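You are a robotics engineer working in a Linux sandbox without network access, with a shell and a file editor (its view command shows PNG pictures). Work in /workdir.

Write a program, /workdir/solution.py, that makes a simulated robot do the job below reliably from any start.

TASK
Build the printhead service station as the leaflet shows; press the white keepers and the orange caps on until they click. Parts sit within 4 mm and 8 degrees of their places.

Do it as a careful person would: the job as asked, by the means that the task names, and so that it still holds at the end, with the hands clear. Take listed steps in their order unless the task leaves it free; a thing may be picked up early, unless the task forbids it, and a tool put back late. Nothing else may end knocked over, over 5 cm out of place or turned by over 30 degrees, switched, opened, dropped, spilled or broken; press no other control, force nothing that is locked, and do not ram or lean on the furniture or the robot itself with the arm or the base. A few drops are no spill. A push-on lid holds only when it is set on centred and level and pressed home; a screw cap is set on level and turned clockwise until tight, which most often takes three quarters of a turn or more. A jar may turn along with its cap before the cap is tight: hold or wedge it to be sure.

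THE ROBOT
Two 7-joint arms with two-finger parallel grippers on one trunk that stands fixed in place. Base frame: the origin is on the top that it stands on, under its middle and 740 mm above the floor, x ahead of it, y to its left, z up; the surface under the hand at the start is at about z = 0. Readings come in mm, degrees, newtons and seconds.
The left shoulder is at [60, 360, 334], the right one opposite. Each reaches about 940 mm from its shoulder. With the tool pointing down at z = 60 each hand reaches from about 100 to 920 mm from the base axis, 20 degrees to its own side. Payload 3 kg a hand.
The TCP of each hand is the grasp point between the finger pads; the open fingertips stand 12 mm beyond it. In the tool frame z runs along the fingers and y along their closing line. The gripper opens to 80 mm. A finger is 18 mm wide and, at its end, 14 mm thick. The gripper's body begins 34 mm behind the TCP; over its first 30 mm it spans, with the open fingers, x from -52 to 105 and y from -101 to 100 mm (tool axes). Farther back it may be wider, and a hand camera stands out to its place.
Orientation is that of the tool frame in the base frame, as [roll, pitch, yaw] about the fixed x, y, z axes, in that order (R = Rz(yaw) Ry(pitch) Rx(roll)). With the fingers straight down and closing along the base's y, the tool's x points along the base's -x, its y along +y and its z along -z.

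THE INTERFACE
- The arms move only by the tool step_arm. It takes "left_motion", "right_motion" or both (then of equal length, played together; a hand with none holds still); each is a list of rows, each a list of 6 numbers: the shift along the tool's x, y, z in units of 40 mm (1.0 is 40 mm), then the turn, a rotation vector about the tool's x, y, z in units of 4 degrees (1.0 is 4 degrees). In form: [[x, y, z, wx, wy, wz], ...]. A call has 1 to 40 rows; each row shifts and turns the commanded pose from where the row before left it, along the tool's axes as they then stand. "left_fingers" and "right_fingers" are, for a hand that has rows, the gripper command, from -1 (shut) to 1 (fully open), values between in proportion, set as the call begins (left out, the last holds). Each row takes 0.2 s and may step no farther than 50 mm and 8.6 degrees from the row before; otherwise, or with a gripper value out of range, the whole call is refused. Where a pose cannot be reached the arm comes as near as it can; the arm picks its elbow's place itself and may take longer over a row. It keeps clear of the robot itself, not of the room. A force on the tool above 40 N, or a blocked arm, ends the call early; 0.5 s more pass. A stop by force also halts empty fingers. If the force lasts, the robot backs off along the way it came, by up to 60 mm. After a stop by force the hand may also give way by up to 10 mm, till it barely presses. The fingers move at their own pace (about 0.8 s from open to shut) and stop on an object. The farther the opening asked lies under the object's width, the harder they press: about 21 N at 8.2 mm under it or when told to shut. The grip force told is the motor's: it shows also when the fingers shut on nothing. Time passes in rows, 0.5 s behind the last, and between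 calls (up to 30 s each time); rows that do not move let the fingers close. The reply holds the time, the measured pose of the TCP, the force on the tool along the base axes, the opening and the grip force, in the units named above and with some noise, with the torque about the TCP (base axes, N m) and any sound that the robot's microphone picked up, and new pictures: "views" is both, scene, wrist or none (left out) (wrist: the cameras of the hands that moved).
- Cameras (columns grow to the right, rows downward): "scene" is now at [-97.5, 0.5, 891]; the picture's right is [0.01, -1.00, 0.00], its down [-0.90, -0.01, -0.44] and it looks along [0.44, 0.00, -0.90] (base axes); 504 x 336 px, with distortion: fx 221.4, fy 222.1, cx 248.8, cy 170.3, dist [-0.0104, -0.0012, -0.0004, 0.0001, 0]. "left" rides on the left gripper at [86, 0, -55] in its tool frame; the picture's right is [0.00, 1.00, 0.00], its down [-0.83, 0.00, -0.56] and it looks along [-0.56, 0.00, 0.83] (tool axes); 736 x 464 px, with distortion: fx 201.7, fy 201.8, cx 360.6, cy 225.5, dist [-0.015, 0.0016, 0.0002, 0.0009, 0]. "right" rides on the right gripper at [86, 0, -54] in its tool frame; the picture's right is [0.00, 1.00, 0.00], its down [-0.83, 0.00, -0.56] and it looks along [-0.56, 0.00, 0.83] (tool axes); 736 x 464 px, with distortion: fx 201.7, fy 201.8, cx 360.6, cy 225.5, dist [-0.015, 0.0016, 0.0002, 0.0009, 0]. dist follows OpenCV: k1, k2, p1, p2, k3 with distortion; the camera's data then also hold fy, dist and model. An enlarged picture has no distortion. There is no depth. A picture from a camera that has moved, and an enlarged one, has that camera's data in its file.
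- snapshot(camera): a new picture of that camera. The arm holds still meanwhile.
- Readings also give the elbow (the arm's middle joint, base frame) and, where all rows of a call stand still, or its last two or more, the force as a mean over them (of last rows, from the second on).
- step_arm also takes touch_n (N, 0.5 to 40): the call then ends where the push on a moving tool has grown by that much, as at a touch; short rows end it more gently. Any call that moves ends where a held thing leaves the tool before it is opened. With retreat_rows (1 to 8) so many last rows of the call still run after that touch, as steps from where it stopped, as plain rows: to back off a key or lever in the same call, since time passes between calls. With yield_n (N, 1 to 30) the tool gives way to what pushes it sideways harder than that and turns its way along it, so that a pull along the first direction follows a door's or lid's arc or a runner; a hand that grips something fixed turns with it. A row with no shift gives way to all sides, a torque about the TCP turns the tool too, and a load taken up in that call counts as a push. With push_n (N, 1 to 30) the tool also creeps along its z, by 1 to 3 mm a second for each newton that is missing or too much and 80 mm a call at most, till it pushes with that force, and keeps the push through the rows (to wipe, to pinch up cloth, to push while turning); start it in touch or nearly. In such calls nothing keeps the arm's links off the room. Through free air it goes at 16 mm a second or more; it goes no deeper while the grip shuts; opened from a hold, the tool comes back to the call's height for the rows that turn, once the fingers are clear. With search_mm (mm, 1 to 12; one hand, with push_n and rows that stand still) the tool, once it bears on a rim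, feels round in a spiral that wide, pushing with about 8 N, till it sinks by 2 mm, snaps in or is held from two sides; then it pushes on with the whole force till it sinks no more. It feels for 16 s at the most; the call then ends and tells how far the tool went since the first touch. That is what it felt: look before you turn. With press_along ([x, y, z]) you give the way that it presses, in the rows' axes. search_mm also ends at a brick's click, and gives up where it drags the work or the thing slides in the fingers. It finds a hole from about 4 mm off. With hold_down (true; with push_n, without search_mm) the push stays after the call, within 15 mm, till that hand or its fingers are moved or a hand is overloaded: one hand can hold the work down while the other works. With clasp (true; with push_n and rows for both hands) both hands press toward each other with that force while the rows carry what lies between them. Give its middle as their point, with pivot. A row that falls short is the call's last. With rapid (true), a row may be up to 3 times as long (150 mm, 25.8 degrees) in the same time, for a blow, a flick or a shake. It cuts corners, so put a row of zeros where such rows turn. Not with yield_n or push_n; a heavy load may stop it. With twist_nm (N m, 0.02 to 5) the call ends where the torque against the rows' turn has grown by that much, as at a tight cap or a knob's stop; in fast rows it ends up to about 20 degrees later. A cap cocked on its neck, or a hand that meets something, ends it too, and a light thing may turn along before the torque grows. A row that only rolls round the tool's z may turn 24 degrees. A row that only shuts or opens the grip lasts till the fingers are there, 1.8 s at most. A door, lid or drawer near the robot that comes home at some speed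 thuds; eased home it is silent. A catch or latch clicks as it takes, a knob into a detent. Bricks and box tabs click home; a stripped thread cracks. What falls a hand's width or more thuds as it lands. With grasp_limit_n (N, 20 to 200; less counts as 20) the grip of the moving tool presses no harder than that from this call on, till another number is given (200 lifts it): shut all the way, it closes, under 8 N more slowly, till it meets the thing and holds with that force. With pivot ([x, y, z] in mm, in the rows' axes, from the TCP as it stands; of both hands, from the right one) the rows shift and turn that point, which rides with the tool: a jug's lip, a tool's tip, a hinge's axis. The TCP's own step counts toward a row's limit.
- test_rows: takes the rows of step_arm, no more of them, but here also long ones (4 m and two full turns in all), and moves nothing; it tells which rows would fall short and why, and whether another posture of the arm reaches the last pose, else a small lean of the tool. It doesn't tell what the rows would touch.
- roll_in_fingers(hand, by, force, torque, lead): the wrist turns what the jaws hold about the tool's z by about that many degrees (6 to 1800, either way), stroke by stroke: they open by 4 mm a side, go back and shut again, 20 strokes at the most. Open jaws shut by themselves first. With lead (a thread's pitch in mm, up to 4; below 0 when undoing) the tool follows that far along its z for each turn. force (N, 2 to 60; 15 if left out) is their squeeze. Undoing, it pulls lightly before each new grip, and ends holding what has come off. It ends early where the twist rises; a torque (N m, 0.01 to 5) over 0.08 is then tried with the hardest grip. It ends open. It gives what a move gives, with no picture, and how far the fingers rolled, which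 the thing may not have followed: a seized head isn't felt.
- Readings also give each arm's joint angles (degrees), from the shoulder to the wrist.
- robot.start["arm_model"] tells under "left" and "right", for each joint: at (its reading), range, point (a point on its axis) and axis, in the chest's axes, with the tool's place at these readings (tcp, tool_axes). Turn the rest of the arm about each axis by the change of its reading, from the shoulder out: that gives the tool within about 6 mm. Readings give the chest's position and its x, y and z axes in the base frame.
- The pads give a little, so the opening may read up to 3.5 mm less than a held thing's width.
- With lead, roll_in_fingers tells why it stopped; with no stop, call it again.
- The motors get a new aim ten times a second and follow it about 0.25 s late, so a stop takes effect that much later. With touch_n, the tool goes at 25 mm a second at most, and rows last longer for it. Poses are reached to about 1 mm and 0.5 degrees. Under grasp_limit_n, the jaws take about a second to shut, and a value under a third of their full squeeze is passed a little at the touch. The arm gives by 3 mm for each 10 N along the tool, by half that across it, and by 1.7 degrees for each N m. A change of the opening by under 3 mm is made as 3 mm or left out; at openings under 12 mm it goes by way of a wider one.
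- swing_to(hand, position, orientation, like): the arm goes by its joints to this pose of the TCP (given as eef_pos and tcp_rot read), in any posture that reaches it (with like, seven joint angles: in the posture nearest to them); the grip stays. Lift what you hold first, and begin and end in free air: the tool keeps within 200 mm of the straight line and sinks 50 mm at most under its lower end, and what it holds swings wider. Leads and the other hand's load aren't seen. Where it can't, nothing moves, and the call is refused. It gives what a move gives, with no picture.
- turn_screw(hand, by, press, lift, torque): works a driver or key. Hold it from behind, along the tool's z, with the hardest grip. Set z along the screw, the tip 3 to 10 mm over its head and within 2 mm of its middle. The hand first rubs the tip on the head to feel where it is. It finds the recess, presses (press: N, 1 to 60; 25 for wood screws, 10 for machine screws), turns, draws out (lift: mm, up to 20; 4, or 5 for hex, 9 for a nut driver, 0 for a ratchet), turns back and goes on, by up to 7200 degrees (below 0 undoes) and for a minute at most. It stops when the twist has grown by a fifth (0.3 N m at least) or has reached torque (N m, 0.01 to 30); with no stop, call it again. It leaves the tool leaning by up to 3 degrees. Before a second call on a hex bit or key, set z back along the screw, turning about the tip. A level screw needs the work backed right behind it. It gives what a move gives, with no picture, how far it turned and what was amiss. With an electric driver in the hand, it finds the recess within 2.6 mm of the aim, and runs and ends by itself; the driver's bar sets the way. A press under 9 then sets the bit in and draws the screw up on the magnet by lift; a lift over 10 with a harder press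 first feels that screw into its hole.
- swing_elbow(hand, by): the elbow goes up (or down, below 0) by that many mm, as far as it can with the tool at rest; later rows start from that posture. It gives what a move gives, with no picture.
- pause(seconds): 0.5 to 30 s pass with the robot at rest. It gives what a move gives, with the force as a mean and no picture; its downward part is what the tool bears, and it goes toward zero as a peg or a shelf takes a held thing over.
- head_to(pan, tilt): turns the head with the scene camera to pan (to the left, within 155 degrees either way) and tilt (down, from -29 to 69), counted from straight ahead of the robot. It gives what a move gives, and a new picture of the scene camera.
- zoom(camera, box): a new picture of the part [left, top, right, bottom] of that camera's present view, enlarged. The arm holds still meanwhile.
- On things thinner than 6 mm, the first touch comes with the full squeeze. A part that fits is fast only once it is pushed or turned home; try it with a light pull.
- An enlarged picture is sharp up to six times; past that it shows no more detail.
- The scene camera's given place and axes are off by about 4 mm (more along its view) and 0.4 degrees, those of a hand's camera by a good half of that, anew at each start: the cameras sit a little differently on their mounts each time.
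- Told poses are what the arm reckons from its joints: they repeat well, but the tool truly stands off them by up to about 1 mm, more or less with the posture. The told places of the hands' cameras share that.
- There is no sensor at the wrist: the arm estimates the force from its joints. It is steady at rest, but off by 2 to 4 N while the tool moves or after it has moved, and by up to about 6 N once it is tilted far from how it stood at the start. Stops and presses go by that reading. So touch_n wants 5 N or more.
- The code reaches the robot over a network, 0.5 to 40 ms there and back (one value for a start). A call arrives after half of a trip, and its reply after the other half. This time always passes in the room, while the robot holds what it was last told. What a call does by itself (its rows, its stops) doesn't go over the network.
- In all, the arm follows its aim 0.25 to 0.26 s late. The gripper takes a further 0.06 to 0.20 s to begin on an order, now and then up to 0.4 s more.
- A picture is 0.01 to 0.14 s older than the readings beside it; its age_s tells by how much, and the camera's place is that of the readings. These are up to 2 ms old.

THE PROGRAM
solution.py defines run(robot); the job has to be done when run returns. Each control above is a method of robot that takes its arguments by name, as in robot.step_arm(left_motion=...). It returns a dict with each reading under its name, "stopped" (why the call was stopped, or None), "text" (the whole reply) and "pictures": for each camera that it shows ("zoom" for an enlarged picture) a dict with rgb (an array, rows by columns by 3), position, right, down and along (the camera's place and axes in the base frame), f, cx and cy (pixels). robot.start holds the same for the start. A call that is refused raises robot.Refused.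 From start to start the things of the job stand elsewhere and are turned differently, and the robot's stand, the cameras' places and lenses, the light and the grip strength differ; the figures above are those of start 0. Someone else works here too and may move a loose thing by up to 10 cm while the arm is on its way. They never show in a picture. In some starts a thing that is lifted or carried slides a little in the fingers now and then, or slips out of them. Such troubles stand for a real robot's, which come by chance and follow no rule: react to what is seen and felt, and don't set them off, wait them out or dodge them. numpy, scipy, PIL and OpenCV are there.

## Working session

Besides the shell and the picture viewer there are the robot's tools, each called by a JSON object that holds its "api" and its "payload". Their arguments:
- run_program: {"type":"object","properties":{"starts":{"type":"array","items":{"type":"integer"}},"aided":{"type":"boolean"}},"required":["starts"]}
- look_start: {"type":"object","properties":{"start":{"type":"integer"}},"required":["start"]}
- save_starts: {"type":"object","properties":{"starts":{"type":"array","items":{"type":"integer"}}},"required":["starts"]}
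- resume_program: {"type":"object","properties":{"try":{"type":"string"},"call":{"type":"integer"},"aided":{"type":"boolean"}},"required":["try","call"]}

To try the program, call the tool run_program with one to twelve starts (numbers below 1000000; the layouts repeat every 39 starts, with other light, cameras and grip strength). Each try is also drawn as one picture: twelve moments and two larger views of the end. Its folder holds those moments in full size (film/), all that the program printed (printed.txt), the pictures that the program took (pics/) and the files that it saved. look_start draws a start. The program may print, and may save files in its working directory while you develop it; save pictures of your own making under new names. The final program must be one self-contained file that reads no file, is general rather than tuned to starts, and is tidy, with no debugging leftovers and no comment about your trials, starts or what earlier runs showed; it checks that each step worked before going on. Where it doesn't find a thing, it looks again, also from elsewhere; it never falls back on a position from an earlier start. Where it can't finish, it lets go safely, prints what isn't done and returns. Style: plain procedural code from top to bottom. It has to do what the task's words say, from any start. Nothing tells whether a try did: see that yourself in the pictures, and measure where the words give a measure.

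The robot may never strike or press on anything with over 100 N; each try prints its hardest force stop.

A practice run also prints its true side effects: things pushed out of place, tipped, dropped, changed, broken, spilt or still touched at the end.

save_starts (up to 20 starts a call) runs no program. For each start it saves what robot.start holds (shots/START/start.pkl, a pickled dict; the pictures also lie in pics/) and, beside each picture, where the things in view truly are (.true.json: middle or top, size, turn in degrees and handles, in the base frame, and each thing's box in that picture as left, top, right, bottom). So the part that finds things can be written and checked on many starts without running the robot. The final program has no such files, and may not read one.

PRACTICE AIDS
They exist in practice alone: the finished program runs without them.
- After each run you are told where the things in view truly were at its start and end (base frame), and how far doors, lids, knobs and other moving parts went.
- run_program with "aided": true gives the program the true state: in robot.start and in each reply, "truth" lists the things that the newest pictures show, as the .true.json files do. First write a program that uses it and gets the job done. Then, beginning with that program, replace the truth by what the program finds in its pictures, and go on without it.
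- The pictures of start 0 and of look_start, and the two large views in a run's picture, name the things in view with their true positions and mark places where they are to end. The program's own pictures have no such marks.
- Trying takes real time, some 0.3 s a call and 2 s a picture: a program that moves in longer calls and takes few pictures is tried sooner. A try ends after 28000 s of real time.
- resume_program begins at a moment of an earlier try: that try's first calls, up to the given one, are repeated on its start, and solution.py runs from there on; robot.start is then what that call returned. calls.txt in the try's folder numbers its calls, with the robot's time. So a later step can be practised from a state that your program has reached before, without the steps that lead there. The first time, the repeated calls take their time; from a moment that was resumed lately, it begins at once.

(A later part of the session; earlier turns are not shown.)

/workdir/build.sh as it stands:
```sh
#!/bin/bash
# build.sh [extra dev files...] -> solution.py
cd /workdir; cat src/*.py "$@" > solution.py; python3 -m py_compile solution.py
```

{"api": "run_program", "payload": {"starts": [26,27,28,29,30,31], "aided": false}}

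```text
start 26: the program ran to its end; ended at 775 s after 460 calls; force stops 1, the hardest at 40 N; side effects: none; picture: runs/038_start26/film.png
truly, at the start (base frame, mm): station chassis middle [321.0, -61.0, 21.0], turned -85.0 degrees; waste ink pad middle [135.0, 12.0, 14.0], turned 91.0 degrees; spittoon hood middle [328.0, 156.0, 17.0], turned -11.0 degrees; nozzle wiper middle [332.0, 88.0, 16.0], turned -86.0 degrees; nozzle wiper middle [343.0, 280.0, 16.0], turned -42.0 degrees; sled spring middle [425.0, 70.0, 10.0], turned -98.0 degrees; sled spring middle [395.0, -38.0, 10.0], turned 149.0 degrees; cap sled middle [434.0, -189.0, 6.0], turned -110.0 degrees; post keeper middle [352.0, -301.0, 7.0], turned 91.0 degrees; post keeper middle [422.0, -79.0, 7.0], turned -114.0 degrees; nozzle cap middle [278.0, -312.0, 7.0], turned 0.0 degrees; nozzle cap middle [390.0, -380.0, 7.0], turned -158.0 degrees; nozzle cap middle [221.0, 32.0, 7.0], turned -1.0 degrees; nozzle cap middle [205.0, -83.0, 7.0], turned -179.0 degrees; leaflet middle [610.0, -25.0, 133.0], turned -90.0 degrees; pack of surface wipes middle [601.0, 395.0, 27.0], turned -83.0 degrees
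truly, at the end (base frame, mm): station chassis middle [321.0, -62.0, 21.0], turned -85.0 degrees; spittoon hood middle [313.0, 24.0, 23.0], turned -85.0 degrees; nozzle wiper middle [334.0, -25.0, 22.0], turned -85.0 degrees; nozzle wiper middle [302.0, -28.0, 22.0], turned -85.0 degrees; sled spring middle [321.0, -63.0, 16.0], turned -71.0 degrees; sled spring middle [329.0, -157.0, 16.0], turned 86.0 degrees; cap sled middle [325.0, -110.0, 32.0], turned -85.0 degrees; post keeper middle [321.0, -62.0, 39.0], turned 141.0 degrees; post keeper middle [330.0, -158.0, 39.0], turned -177.0 degrees; nozzle cap middle [325.0, -100.0, 41.0], turned 95.0 degrees; nozzle cap middle [328.0, -138.0, 41.0], turned 95.0 degrees; nozzle cap middle [326.0, -119.0, 41.0], turned 95.0 degrees; pack of surface wipes middle [601.0, 395.0, 27.0], turned -83.0 degrees; mug middle [601.0, 785.0, 48.0], turned -125.0 degrees

start 27: the program ran to its end; ended at 672 s after 401 calls; force stops 0; side effects: none; picture: runs/038_start27/film.png
truly, at the start (base frame, mm): station chassis middle [354.0, 207.0, 21.0], turned -67.0 degrees; waste ink pad middle [152.0, 536.0, 14.0], turned -133.0 degrees; spittoon hood middle [455.0, 453.0, 17.0], turned -144.0 degrees; nozzle wiper middle [295.0, 463.0, 16.0], turned 20.0 degrees; nozzle wiper middle [229.0, 364.0, 16.0], turned -151.0 degrees; sled spring middle [364.0, 419.0, 10.0], turned -20.0 degrees; sled spring middle [458.0, 47.0, 10.0], turned -8.0 degrees; cap sled middle [192.0, 85.0, 6.0], turned 78.0 degrees; post keeper middle [193.0, -9.0, 7.0], turned 69.0 degrees; post keeper middle [257.0, 57.0, 7.0], turned 138.0 degrees; nozzle cap middle [381.0, 370.0, 7.0], turned -77.0 degrees; nozzle cap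 middle [215.0, -53.0, 7.0], turned 142.0 degrees; nozzle cap middle [335.0, -170.0, 7.0], turned 21.0 degrees; nozzle cap middle [397.0, -191.0, 7.0], turned -94.0 degrees; leaflet middle [608.0, 143.0, 133.0], turned -90.0 degrees; pack of surface wipes middle [601.0, 595.0, 27.0], turned -83.0 degrees
truly, at the end (base frame, mm): station chassis middle [356.0, 208.0, 21.0], turned -67.0 degrees; waste ink pad middle [322.0, 287.0, 20.0], turned 113.0 degrees; spittoon hood middle [322.0, 288.0, 23.0], turned -67.0 degrees; nozzle wiper middle [327.0, 235.0, 22.0], turned -67.0 degrees; nozzle wiper middle [356.0, 247.0, 22.0], turned -67.0 degrees; sled spring middle [393.0, 121.0, 16.0], turned -110.0 degrees; sled spring middle [355.0, 208.0, 16.0], turned 15.0 degrees; cap sled middle [375.0, 164.0, 32.0], turned -67.0 degrees; post keeper middle [393.0, 120.0, 39.0], turned -20.0 degrees; post keeper middle [356.0, 208.0, 39.0], turned -176.0 degrees; nozzle cap middle [378.0, 155.0, 41.0], turned -67.0 degrees; nozzle cap middle [371.0, 173.0, 41.0], turned 113.0 degrees; nozzle cap middle [364.0, 190.0, 41.0], turned -67.0 degrees; nozzle cap middle [386.0, 138.0, 41.0], turned -67.0 degrees; pack of surface wipes middle [601.0, 595.0, 27.0], turned -83.0 degrees; sticky notes middle [601.0, -665.0, 5.0], turned -102.0 degrees

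start 28: the program ran to its end; ended at 709 s after 422 calls; force stops 0; side effects: none; picture: runs/038_start28/film.png
truly, at the start (base frame, mm): station chassis middle [239.0, -19.0, 21.0], turned 12.0 degrees; waste ink pad middle [161.0, 223.0, 14.0], turned 34.0 degrees; spittoon hood middle [248.0, 380.0, 17.0], turned 37.0 degrees; nozzle wiper middle [148.0, 68.0, 16.0], turned 106.0 degrees; nozzle wiper middle [452.0, 53.0, 16.0], turned 13.0 degrees; sled spring middle [387.0, -1.0, 10.0], turned -26.0 degrees; sled spring middle [384.0, 136.0, 10.0], turned 53.0 degrees; cap sled middle [227.0, -382.0, 6.0], turned 153.0 degrees; post keeper middle [253.0, -265.0, 7.0], turned -89.0 degrees; post keeper middle [414.0, -357.0, 7.0], turned -18.0 degrees; nozzle cap middle [457.0, -97.0, 7.0], turned -55.0 degrees; nozzle cap middle [305.0, -156.0, 7.0], turned -68.0 degrees; nozzle cap middle [390.0, -81.0, 7.0], turned -173.0 degrees; nozzle cap middle [533.0, -221.0, 7.0], turned 29.0 degrees; leaflet middle [600.0, 61.0, 133.0], turned -87.0 degrees; pack of surface wipes middle [601.0, 445.0, 27.0], turned -83.0 degrees
truly, at the end (base frame, mm): station chassis middle [237.0, -18.0, 21.0], turned 12.0 degrees; spittoon hood middle [153.0, -37.0, 23.0], turned 12.0 degrees; nozzle wiper middle [205.0, -41.0, 22.0], turned 12.0 degrees; nozzle wiper middle [198.0, -10.0, 22.0], turned 12.0 degrees; sled spring middle [330.0, 1.0, 16.0], turned -14.0 degrees; sled spring middle [237.0, -19.0, 16.0], turned 20.0 degrees; cap sled middle [284.0, -8.0, 32.0], turned -168.0 degrees; post keeper middle [331.0, 2.0, 39.0], turned -99.0 degrees; post keeper middle [237.0, -18.0, 39.0], turned 39.0 degrees; nozzle cap middle [274.0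, -10.0, 41.0], turned 12.0 degrees; nozzle cap middle [311.0, -2.0, 41.0], turned 12.0 degrees; nozzle cap middle [293.0, -6.0, 41.0], turned 12.0 degrees; nozzle cap middle [256.0, -14.0, 41.0], turned -167.0 degrees; pack of surface wipes middle [601.0, 445.0, 27.0], turned -83.0 degrees

start 29: the program ran to its end; ended at 710 s after 435 calls; force stops 0; side effects: none; picture: runs/038_start29/film.png
truly, at the start (base frame, mm): station chassis middle [240.0, -101.0, 21.0], turned 152.0 degrees; waste ink pad middle [339.0, 169.0, 14.0], turned -132.0 degrees; nozzle wiper middle [280.0, 106.0, 16.0], turned -125.0 degrees; nozzle wiper middle [264.0, 246.0, 16.0], turned 32.0 degrees; sled spring middle [397.0, -249.0, 10.0], turned 7.0 degrees; sled spring middle [416.0, 185.0, 10.0], turned 175.0 degrees; cap sled middle [419.0, 12.0, 6.0], turned 94.0 degrees; post keeper middle [339.0, -219.0, 7.0], turned 102.0 degrees; post keeper middle [458.0, -304.0, 7.0], turned 37.0 degrees; nozzle cap middle [306.0, -378.0, 7.0], turned 70.0 degrees; nozzle cap middle [292.0, -254.0, 7.0], turned -78.0 degrees; nozzle cap middle [441.0, -101.0, 7.0], turned 180.0 degrees; nozzle cap middle [236.0, -326.0, 7.0], turned 94.0 degrees; leaflet middle [596.0, -60.0, 133.0], turned -91.0 degrees; pack of surface wipes middle [601.0, 345.0, 27.0], turned -83.0 degrees
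truly, at the end (base frame, mm): station chassis middle [239.0, -101.0, 21.0], turned 152.0 degrees; waste ink pad middle [315.0, -142.0, 20.0], turned 152.0 degrees; spittoon hood middle [315.0, -142.0, 23.0], turned -28.0 degrees; nozzle wiper middle [263.0, -132.0, 22.0], turned 152.0 degrees; nozzle wiper middle [278.0, -104.0, 22.0], turned -28.0 degrees; sled spring middle [153.0, -56.0, 16.0], turned -134.0 degrees; sled spring middle [239.0, -102.0, 16.0], turned 124.0 degrees; cap sled middle [196.0, -79.0, 32.0], turned 152.0 degrees; post keeper middle [154.0, -57.0, 39.0], turned -39.0 degrees; post keeper middle [239.0, -101.0, 39.0], turned 121.0 degrees; nozzle cap middle [205.0, -83.0, 41.0], turned -28.0 degrees; nozzle cap middle [188.0, -74.0, 41.0], turned -28.0 degrees; nozzle cap middle [171.0, -65.0, 41.0], turned -28.0 degrees; nozzle cap middle [221.0, -92.0, 41.0], turned -28.0 degrees; pack of surface wipes middle [601.0, 345.0, 27.0], turned -83.0 degrees; mug middle [601.0, 735.0, 48.0], turned -125.0 degrees

start 30: the program ran to its end; ended at 732 s after 429 calls; force stops 0; side effects: none; picture: runs/038_start30/film.png
truly, at the start (base frame, mm): station chassis middle [317.0, 75.0, 21.0], turned -92.0 degrees; waste ink pad middle [293.0, 296.0, 14.0], turned 29.0 degrees; spittoon hood middle [215.0, 335.0, 17.0], turned 5.0 degrees; nozzle wiper middle [388.0, 43.0, 16.0], turned 170.0 degrees; nozzle wiper middle [209.0, 460.0, 16.0], turned -135.0 degrees; sled spring middle [173.0, 21.0, 10.0], turned 145.0 degrees; sled spring middle [181.0, 60.0, 10.0], turned 117.0 degrees; cap sled middle [339.0, -132.0, 6.0], turned -116.0 degrees; post keeper middle [237.0, 128.0, 7.0], turned 130.0 degrees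; nozzle cap middle [273.0, -279.0, 7.0], turned 173.0 degrees; nozzle cap middle [417.0, -98.0, 7.0], turned 108.0 degrees; nozzle cap middle [265.0, -130.0, 7.0], turned -168.0 degrees; pack of surface wipes middle [601.0, 545.0, 27.0], turned -83.0 degrees; leaflet middle [604.0, 97.0, 133.0], turned -91.0 degrees
truly, at the end (base frame, mm): station chassis middle [318.0, 76.0, 21.0], turned -92.0 degrees; waste ink pad middle [321.0, 162.0, 20.0], turned 88.0 degrees; spittoon hood middle [320.0, 162.0, 23.0], turned 88.0 degrees; nozzle wiper middle [335.0, 111.0, 22.0], turned 89.0 degrees; nozzle wiper middle [303.0, 112.0, 22.0], turned 88.0 degrees; cap sled middle [317.0, 28.0, 32.0], turned -92.0 degrees; post keeper middle [315.0, -20.0, 39.0], turned -49.0 degrees; post keeper middle [318.0, 76.0, 39.0], turned 38.0 degrees; nozzle cap middle [317.0, 57.0, 41.0], turned -92.0 degrees; nozzle cap middle [316.0, 19.0, 41.0], turned 88.0 degrees; nozzle cap middle [317.0, 38.0, 41.0], turned 88.0 degrees; nozzle cap middle [316.0, 0.0, 41.0], turned 88.0 degrees; pack of surface wipes middle [601.0, 545.0, 27.0], turned -83.0 degrees; sticky notes middle [601.0, -715.0, 5.0], turned -102.0 degrees

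start 31: the program ran to its end; ended at 798 s after 456 calls; force stops 0; side effects: none; picture: runs/038_start31/film.png
truly, at the start (base frame, mm): station chassis middle [145.0, -123.0, 21.0], turned -87.0 degrees; waste ink pad middle [329.0, 54.0, 14.0], turned 56.0 degrees; spittoon hood middle [464.0, 282.0, 17.0], turned 21.0 degrees; nozzle wiper middle [188.0, 265.0, 16.0], turned 155.0 degrees; nozzle wiper middle [358.0, 156.0, 16.0], turned 112.0 degrees; sled spring middle [357.0, 110.0, 10.0], turned -78.0 degrees; sled spring middle [226.0, -23.0, 10.0], turned 145.0 degrees; cap sled middle [397.0, -104.0, 6.0], turned 12.0 degrees; post keeper middle [307.0, -93.0, 7.0], turned 118.0 degrees; post keeper middle [376.0, -277.0, 7.0], turned 88.0 degrees; nozzle cap middle [218.0, -340.0, 7.0], turned -60.0 degrees; nozzle cap middle [428.0, -17.0, 7.0], turned -140.0 degrees; nozzle cap middle [247.0, -200.0, 7.0], turned 172.0 degrees; nozzle cap middle [227.0, -270.0, 7.0], turned -45.0 degrees; leaflet middle [610.0, -55.0, 133.0], turned -91.0 degrees
truly, at the end (base frame, mm): station chassis middle [144.0, -122.0, 21.0], turned -87.0 degrees; waste ink pad middle [139.0, -36.0, 20.0], turned -87.0 degrees; spittoon hood middle [139.0, -37.0, 23.0], turned -87.0 degrees; nozzle wiper middle [126.0, -87.0, 22.0], turned 93.0 degrees; nozzle wiper middle [158.0, -85.0, 22.0], turned 93.0 degrees; sled spring middle [145.0, -122.0, 16.0], turned -57.0 degrees; cap sled middle [147.0, -170.0, 32.0], turned -87.0 degrees; post keeper middle [150.0, -218.0, 39.0], turned 166.0 degrees; post keeper middle [144.0, -122.0, 39.0], turned 2.0 degrees; nozzle cap middle [147.0, -160.0, 41.0], turned -87.0 degrees; nozzle cap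 middle [149.0, -198.0, 41.0], turned -87.0 degrees; nozzle cap middle [148.0, -179.0, 41.0], turned -87.0 degrees; nozzle cap middle [146.0, -141.0, 41.0], turned -87.0 degrees; pack of surface wipes middle [601.0, 395.0, 27.0], turned -83.0 degrees; mug middle [601.0, 785.0, 48.0], turned -125.0 degrees
```

View /workdir/runs/038_start26/film.png

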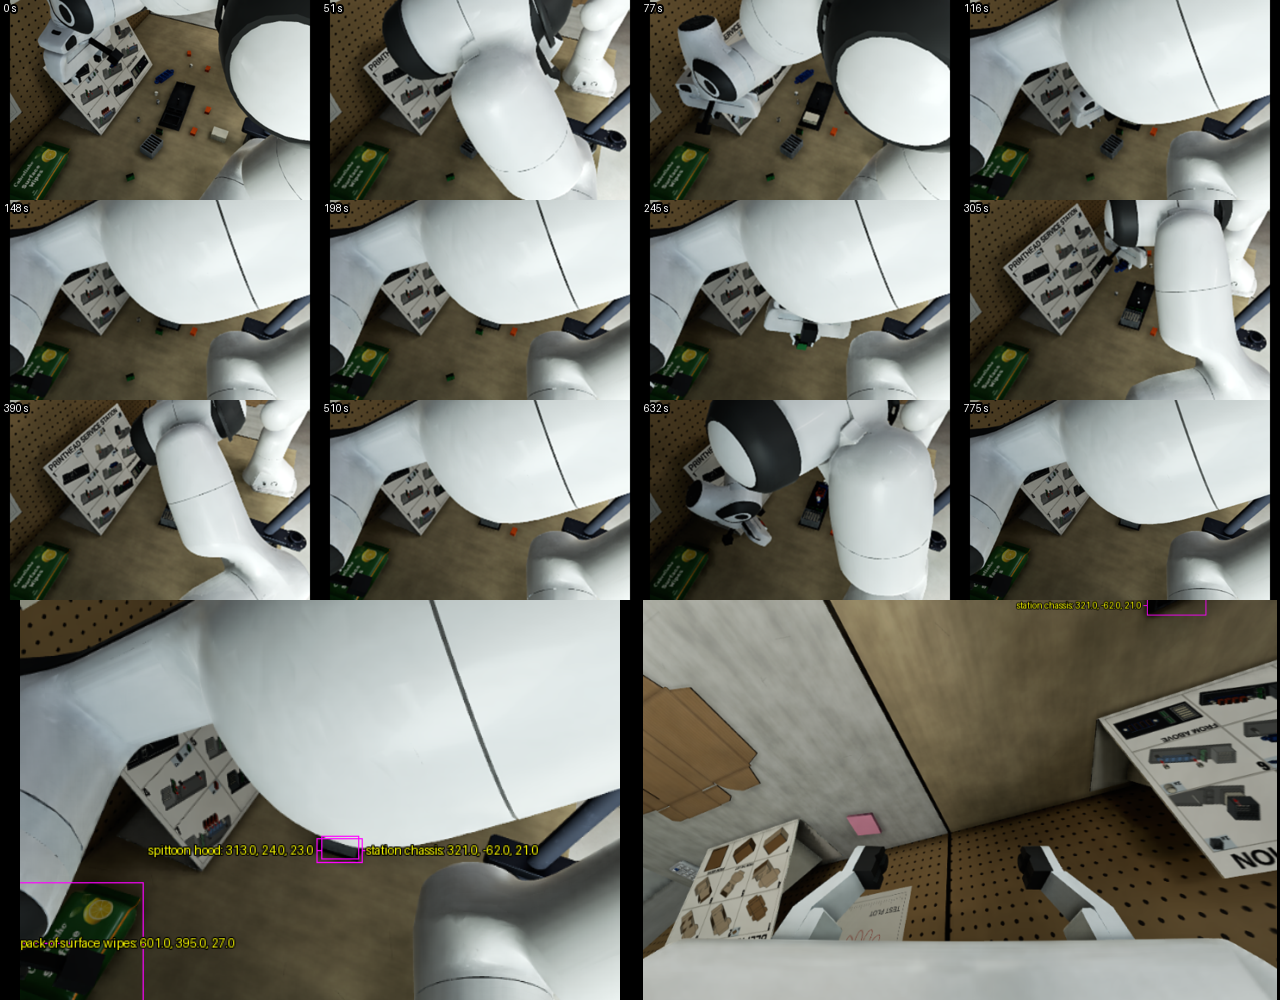

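```bash
cd /workdir; ls runs/038_start26 runs/038_start26/film; ls runs/038_start26/pics | tail -5; for s in 26 27 28 29 30 31; do echo "== $s: printed: [$(cat runs/038_start$s/printed.txt)] snaps $(grep -ci snap runs/038_start$s/calls.txt) thud $(grep -ci thud runs/038_start$s/calls.txt)"; done; head -5 runs/038_start26/calls.txt; grep -n -i "stop\|force" runs/038_start26/calls.txt | head
```

```text
runs/038_start26:
calls.txt
film
film.png
pics
printed.txt
solution.py

runs/038_start26/film:
00_0s.png
01_51s.png
02_77s.png
03_116s.png
04_148s.png
05_198s.png
06_245s.png
07_305s.png
08_390s.png
09_510s.png
10_632s.png
11_775s.png
495_zoom.png
498_zoom.json
498_zoom.png
504_zoom.json
504_zoom.png
== 26: printed: [] snaps 0 thud 0
== 27: printed: [] snaps 0 thud 0
== 28: printed: [] snaps 0 thud 0
== 29: printed: [] snaps 0 thud 0
== 30: printed: [] snaps 0 thud 0
== 31: printed: [] snaps 0 thud 0
1 2.8 s step_arm
2 5.1 s step_arm
3 6.9 s swing_to
4 6.9 s zoom
5 7.0 s zoom
```

```bash
cd /workdir && cat > tmp/ends.py <<'E'
import sys,glob,cv2,numpy as np
ims=[]
for r in sys.argv[1:]:
    fs=sorted(glob.glob(r+'/pics/*_zoom.png'),key=lambda f:int(f.split('/')[-1].split('_')[0]))
    im=cv2.imread(fs[-1]); im=cv2.resize(im,(612,386)); im=np.clip(255*(im/255.)**0.7,0,255).astype(np.uint8)
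    cv2.putText(im,r.split('/')[-1],(5,20),0,0.7,(0,255,255),2); ims.append(im)
while len(ims)%2: ims.append(ims[0]*0)
cv2.imwrite('tmp/ends.png',np.vstack([np.hstack(ims[i:i+2]) for i in range(0,len(ims),2)]))
E
python3 tmp/ends.py runs/038_start*; for s in 26 27 28 29 30 31; do echo $s $(awk '{print $4}' runs/038_start$s/calls.txt | sort | uniq -c | tr '\n' ' '); done
```

```text
26 218 step_arm 115 swing_to 47 test_rows 80 zoom
27 191 step_arm 93 swing_to 44 test_rows 73 zoom
28 202 step_arm 101 swing_to 45 test_rows 74 zoom
29 211 step_arm 103 swing_to 46 test_rows 75 zoom
30 201 step_arm 106 swing_to 45 test_rows 74 zoom
31 217 step_arm 112 swing_to 47 test_rows 80 zoom
```

View /workdir/tmp/ends.png

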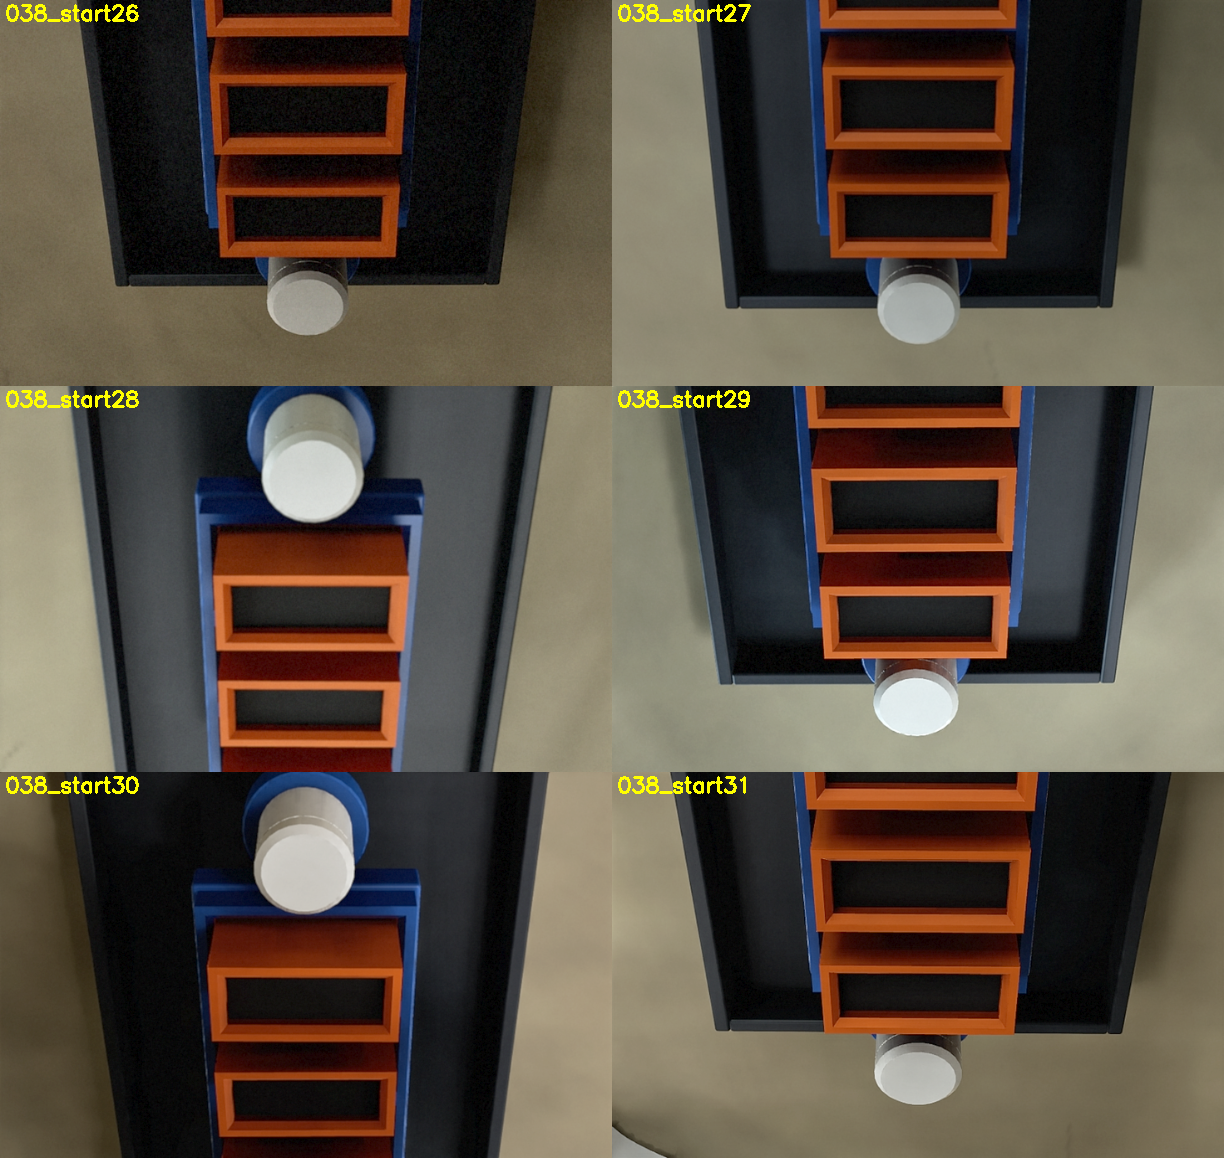

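```bash
cd /workdir && cat > tmp/allp.py <<'E'
import sys,glob,cv2,numpy as np
r=sys.argv[1]; a,b=int(sys.argv[2]),int(sys.argv[3]); ims=[]
fs=sorted(glob.glob(r+'/pics/*_zoom.png'),key=lambda f:int(f.split('/')[-1].split('_')[0]))
print(len(fs))
for f in fs[a:b or None]:
    im=cv2.resize(cv2.imread(f),(184,116),interpolation=cv2.INTER_AREA); im=np.clip(255*(im/255.)**0.7,0,255).astype(np.uint8)
    cv2.putText(im,f.split('/')[-1].split('_')[0],(3,14),0,0.5,(0,255,255),1); ims.append(im)
while len(ims)%8: ims.append(ims[0]*0)
cv2.imwrite('tmp/allp.png',np.vstack([np.hstack(ims[i:i+8]) for i in range(0,len(ims),8)]))
E
python3 tmp/allp.py runs/038_start26 12 0
```

```text
80
```

View /workdir/tmp/allp.png

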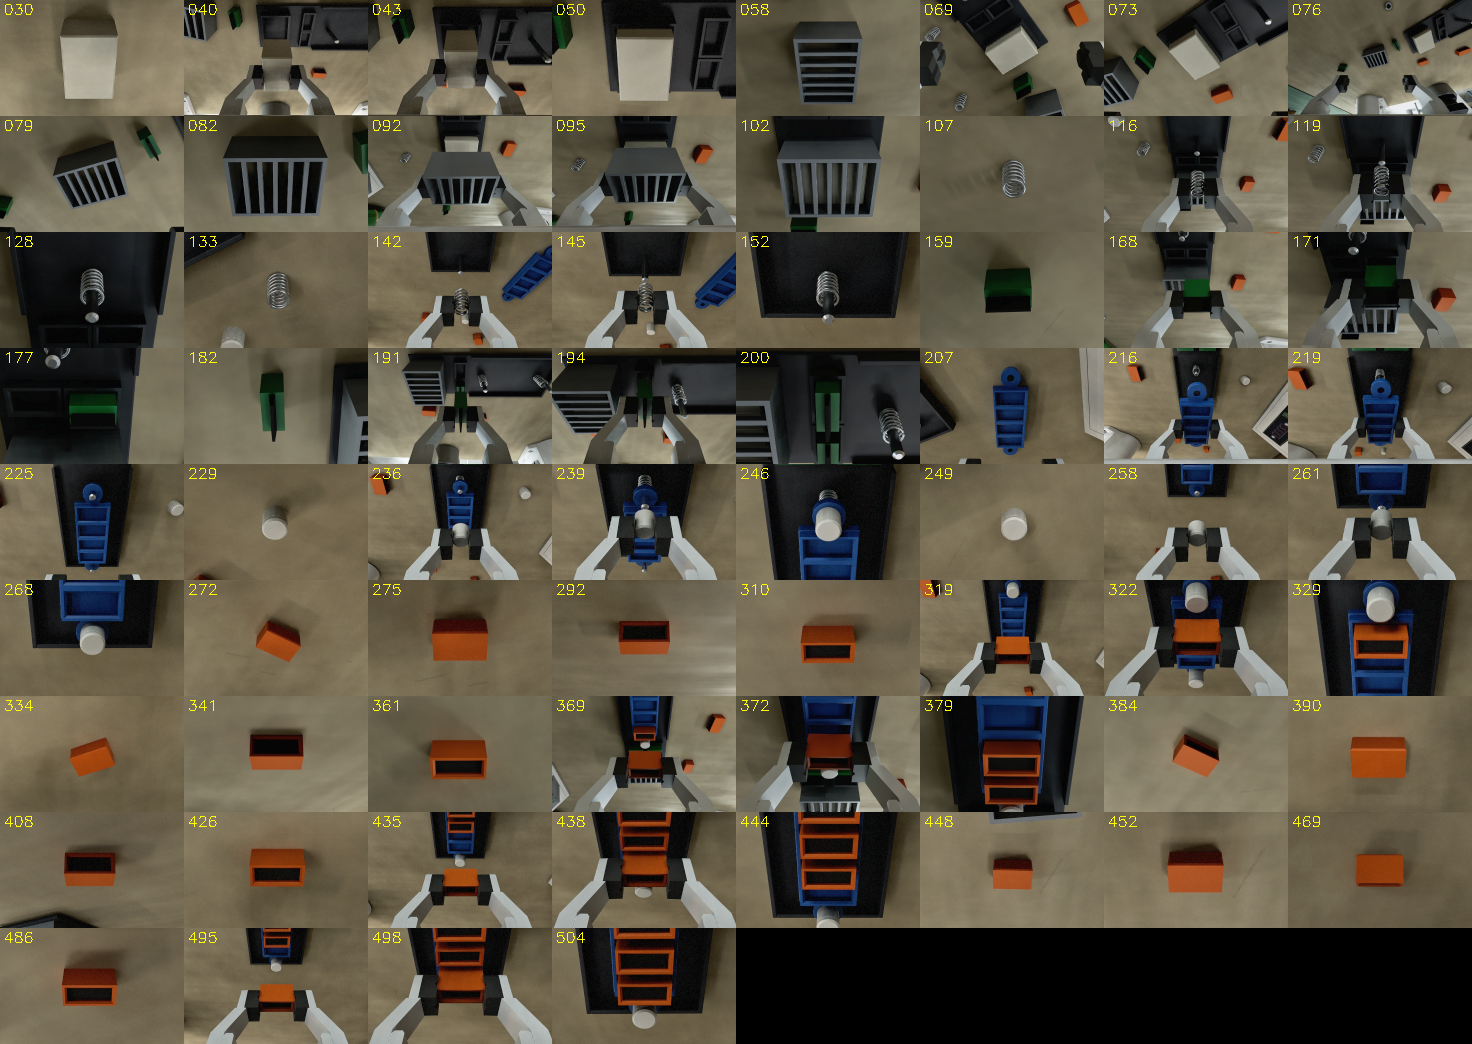

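```bash
cd /workdir && sed -n 48,72p runs/038_start26/calls.txt | tr '\n' ';'; echo; cat devtail.py; cat tmp/sm.sh
```

```text
48 84.5 s step_arm;49 84.5 s zoom;50 85.6 s test_rows;51 86.5 s step_arm;52 88.7 s step_arm;53 90.0 s step_arm;54 91.4 s step_arm;55 92.3 s step_arm;56 99.7 s swing_to;57 101.6 s step_arm;58 101.6 s zoom;59 103.9 s swing_to;60 105.7 s swing_to;61 105.7 s zoom;62 115.9 s swing_to;63 115.9 s zoom;64 125.2 s swing_to;65 125.3 s zoom;66 128.4 s swing_to;67 129.7 s step_arm;68 129.8 s zoom;69 131.9 s test_rows;70 132.8 s step_arm;71 134.9 s step_arm;72 136.4 s step_arm;

# ===== development harness =====
import pickle,time
np.set_printoptions(suppress=True,linewidth=200,precision=2)
_log=open('log.txt','w'); _n=[0]; _t0=time.time(); _W={}
def note(*a): print('   ',*a,file=_log,flush=True)
_call=call
def call(world,method,**k):
    _W['w']=world
    try: r=_call(world,method,**k)
    except world['robot'].Refused as e: print('REFUSED',method,str(e)[:60],k.get('hand'),np.round(k.get('position',[0])),np.round(k.get('like',[0])).astype(int),'from',np.round(world['now'].get(k.get('hand','left')+'_joint angles')).astype(int),file=_log,flush=True); raise
    h=k.get('hand') or k.get('camera') or ('left' if 'left_motion' in k else 'right'); n=world['now']
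    extra=[l[:150] for l in r['text'].split('\n') if not l.startswith(('left_','right_','chest','head ','time_s','left joints','right joints','hardest press'))]
    opts={a:b for a,b in k.items() if not a.endswith('motion') and a not in ('hand','position','orientation','like','box','camera')}
    if method!='zoom': print('%5.0f %6.1f'%(time.time()-_t0,n['time_s']),method[:5],h[0],opts or '',n[h+'_eef_pos'],'F',n[h+'_force'],'w',n[h+'_width'],np.round(n[h+'_joint angles']).astype(int) if method=='swing_to' else '',*extra,file=_log,flush=True)
    if 'truth' in r: _W['truth']=r['truth']
    return r
_enlarge=enlarge
def enlarge(world,hand,box):
    v=_enlarge(world,hand,box); _n[0]+=1
    d={k:x for k,x in v.items() if k not in ('tone','rgb')}; d['png']=cv2.imencode('.png',v['rgb'])[1]; d['truth']=_W.get('truth'); d['time']=world['now']['time_s']
    d['mount']=world['mount']; d['things']=[{k:x for k,x in t.items() if k not in('failed','hold')} for t in world['things']]; d['held']=next((i for i,t in enumerate(world['things']) if t is world['held']),None); d['room']=world['room']
    d['posture']={h:posture_of(world,h) for h in HANDS}
    pickle.dump(d,open('v%03d.pkl'%_n[0],'wb')); note('view',_n[0]); v['truth']=d['truth']
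    return v
_run=run
def run(robot):
    _run(robot); note('END')
_survey=survey; _ns=[0]
def survey(world):
    _ns[0]+=1
    if _ns[0]>7: note('TOO MANY SURVEYS'); return False
    return _survey(world)
def in_reach(world, hand, goal):
    t=world["robot"].test_rows(**{hand + "_motion": rows_between(world["aim"][hand], goal, 25)[:40]})["text"]
    if "fall short" in t: note('UNREACHABLE',t[:200])
    return "fall short" not in t
#!/bin/bash
for d in "$@"; do echo "== $d: $(grep -c snap $d/log.txt) snaps"; grep "PLAN\|SLIDE\|SURVEY\|INSPECT\|REFUSED\|FELL\|PUT BACK\|UNREACH\|DRAG\|EXP\|DROPPED IN\|by edges\|passed its" $d/log.txt | sed "s/.*passed its.*/STOP/; s/REFUSED.*/REF/; s/UNREACH.*/UNR/; s/    //; s/[(),']//g; s/PLAN //; s/INSPECT /I/; s/left/L/; s/right/R/" | cut -c1-30 | head -${N:-90} | tr '\n' ';'; echo; done
```

```bash
cd /workdir; ./build.sh devtail.py
```

```text
(no output)
```

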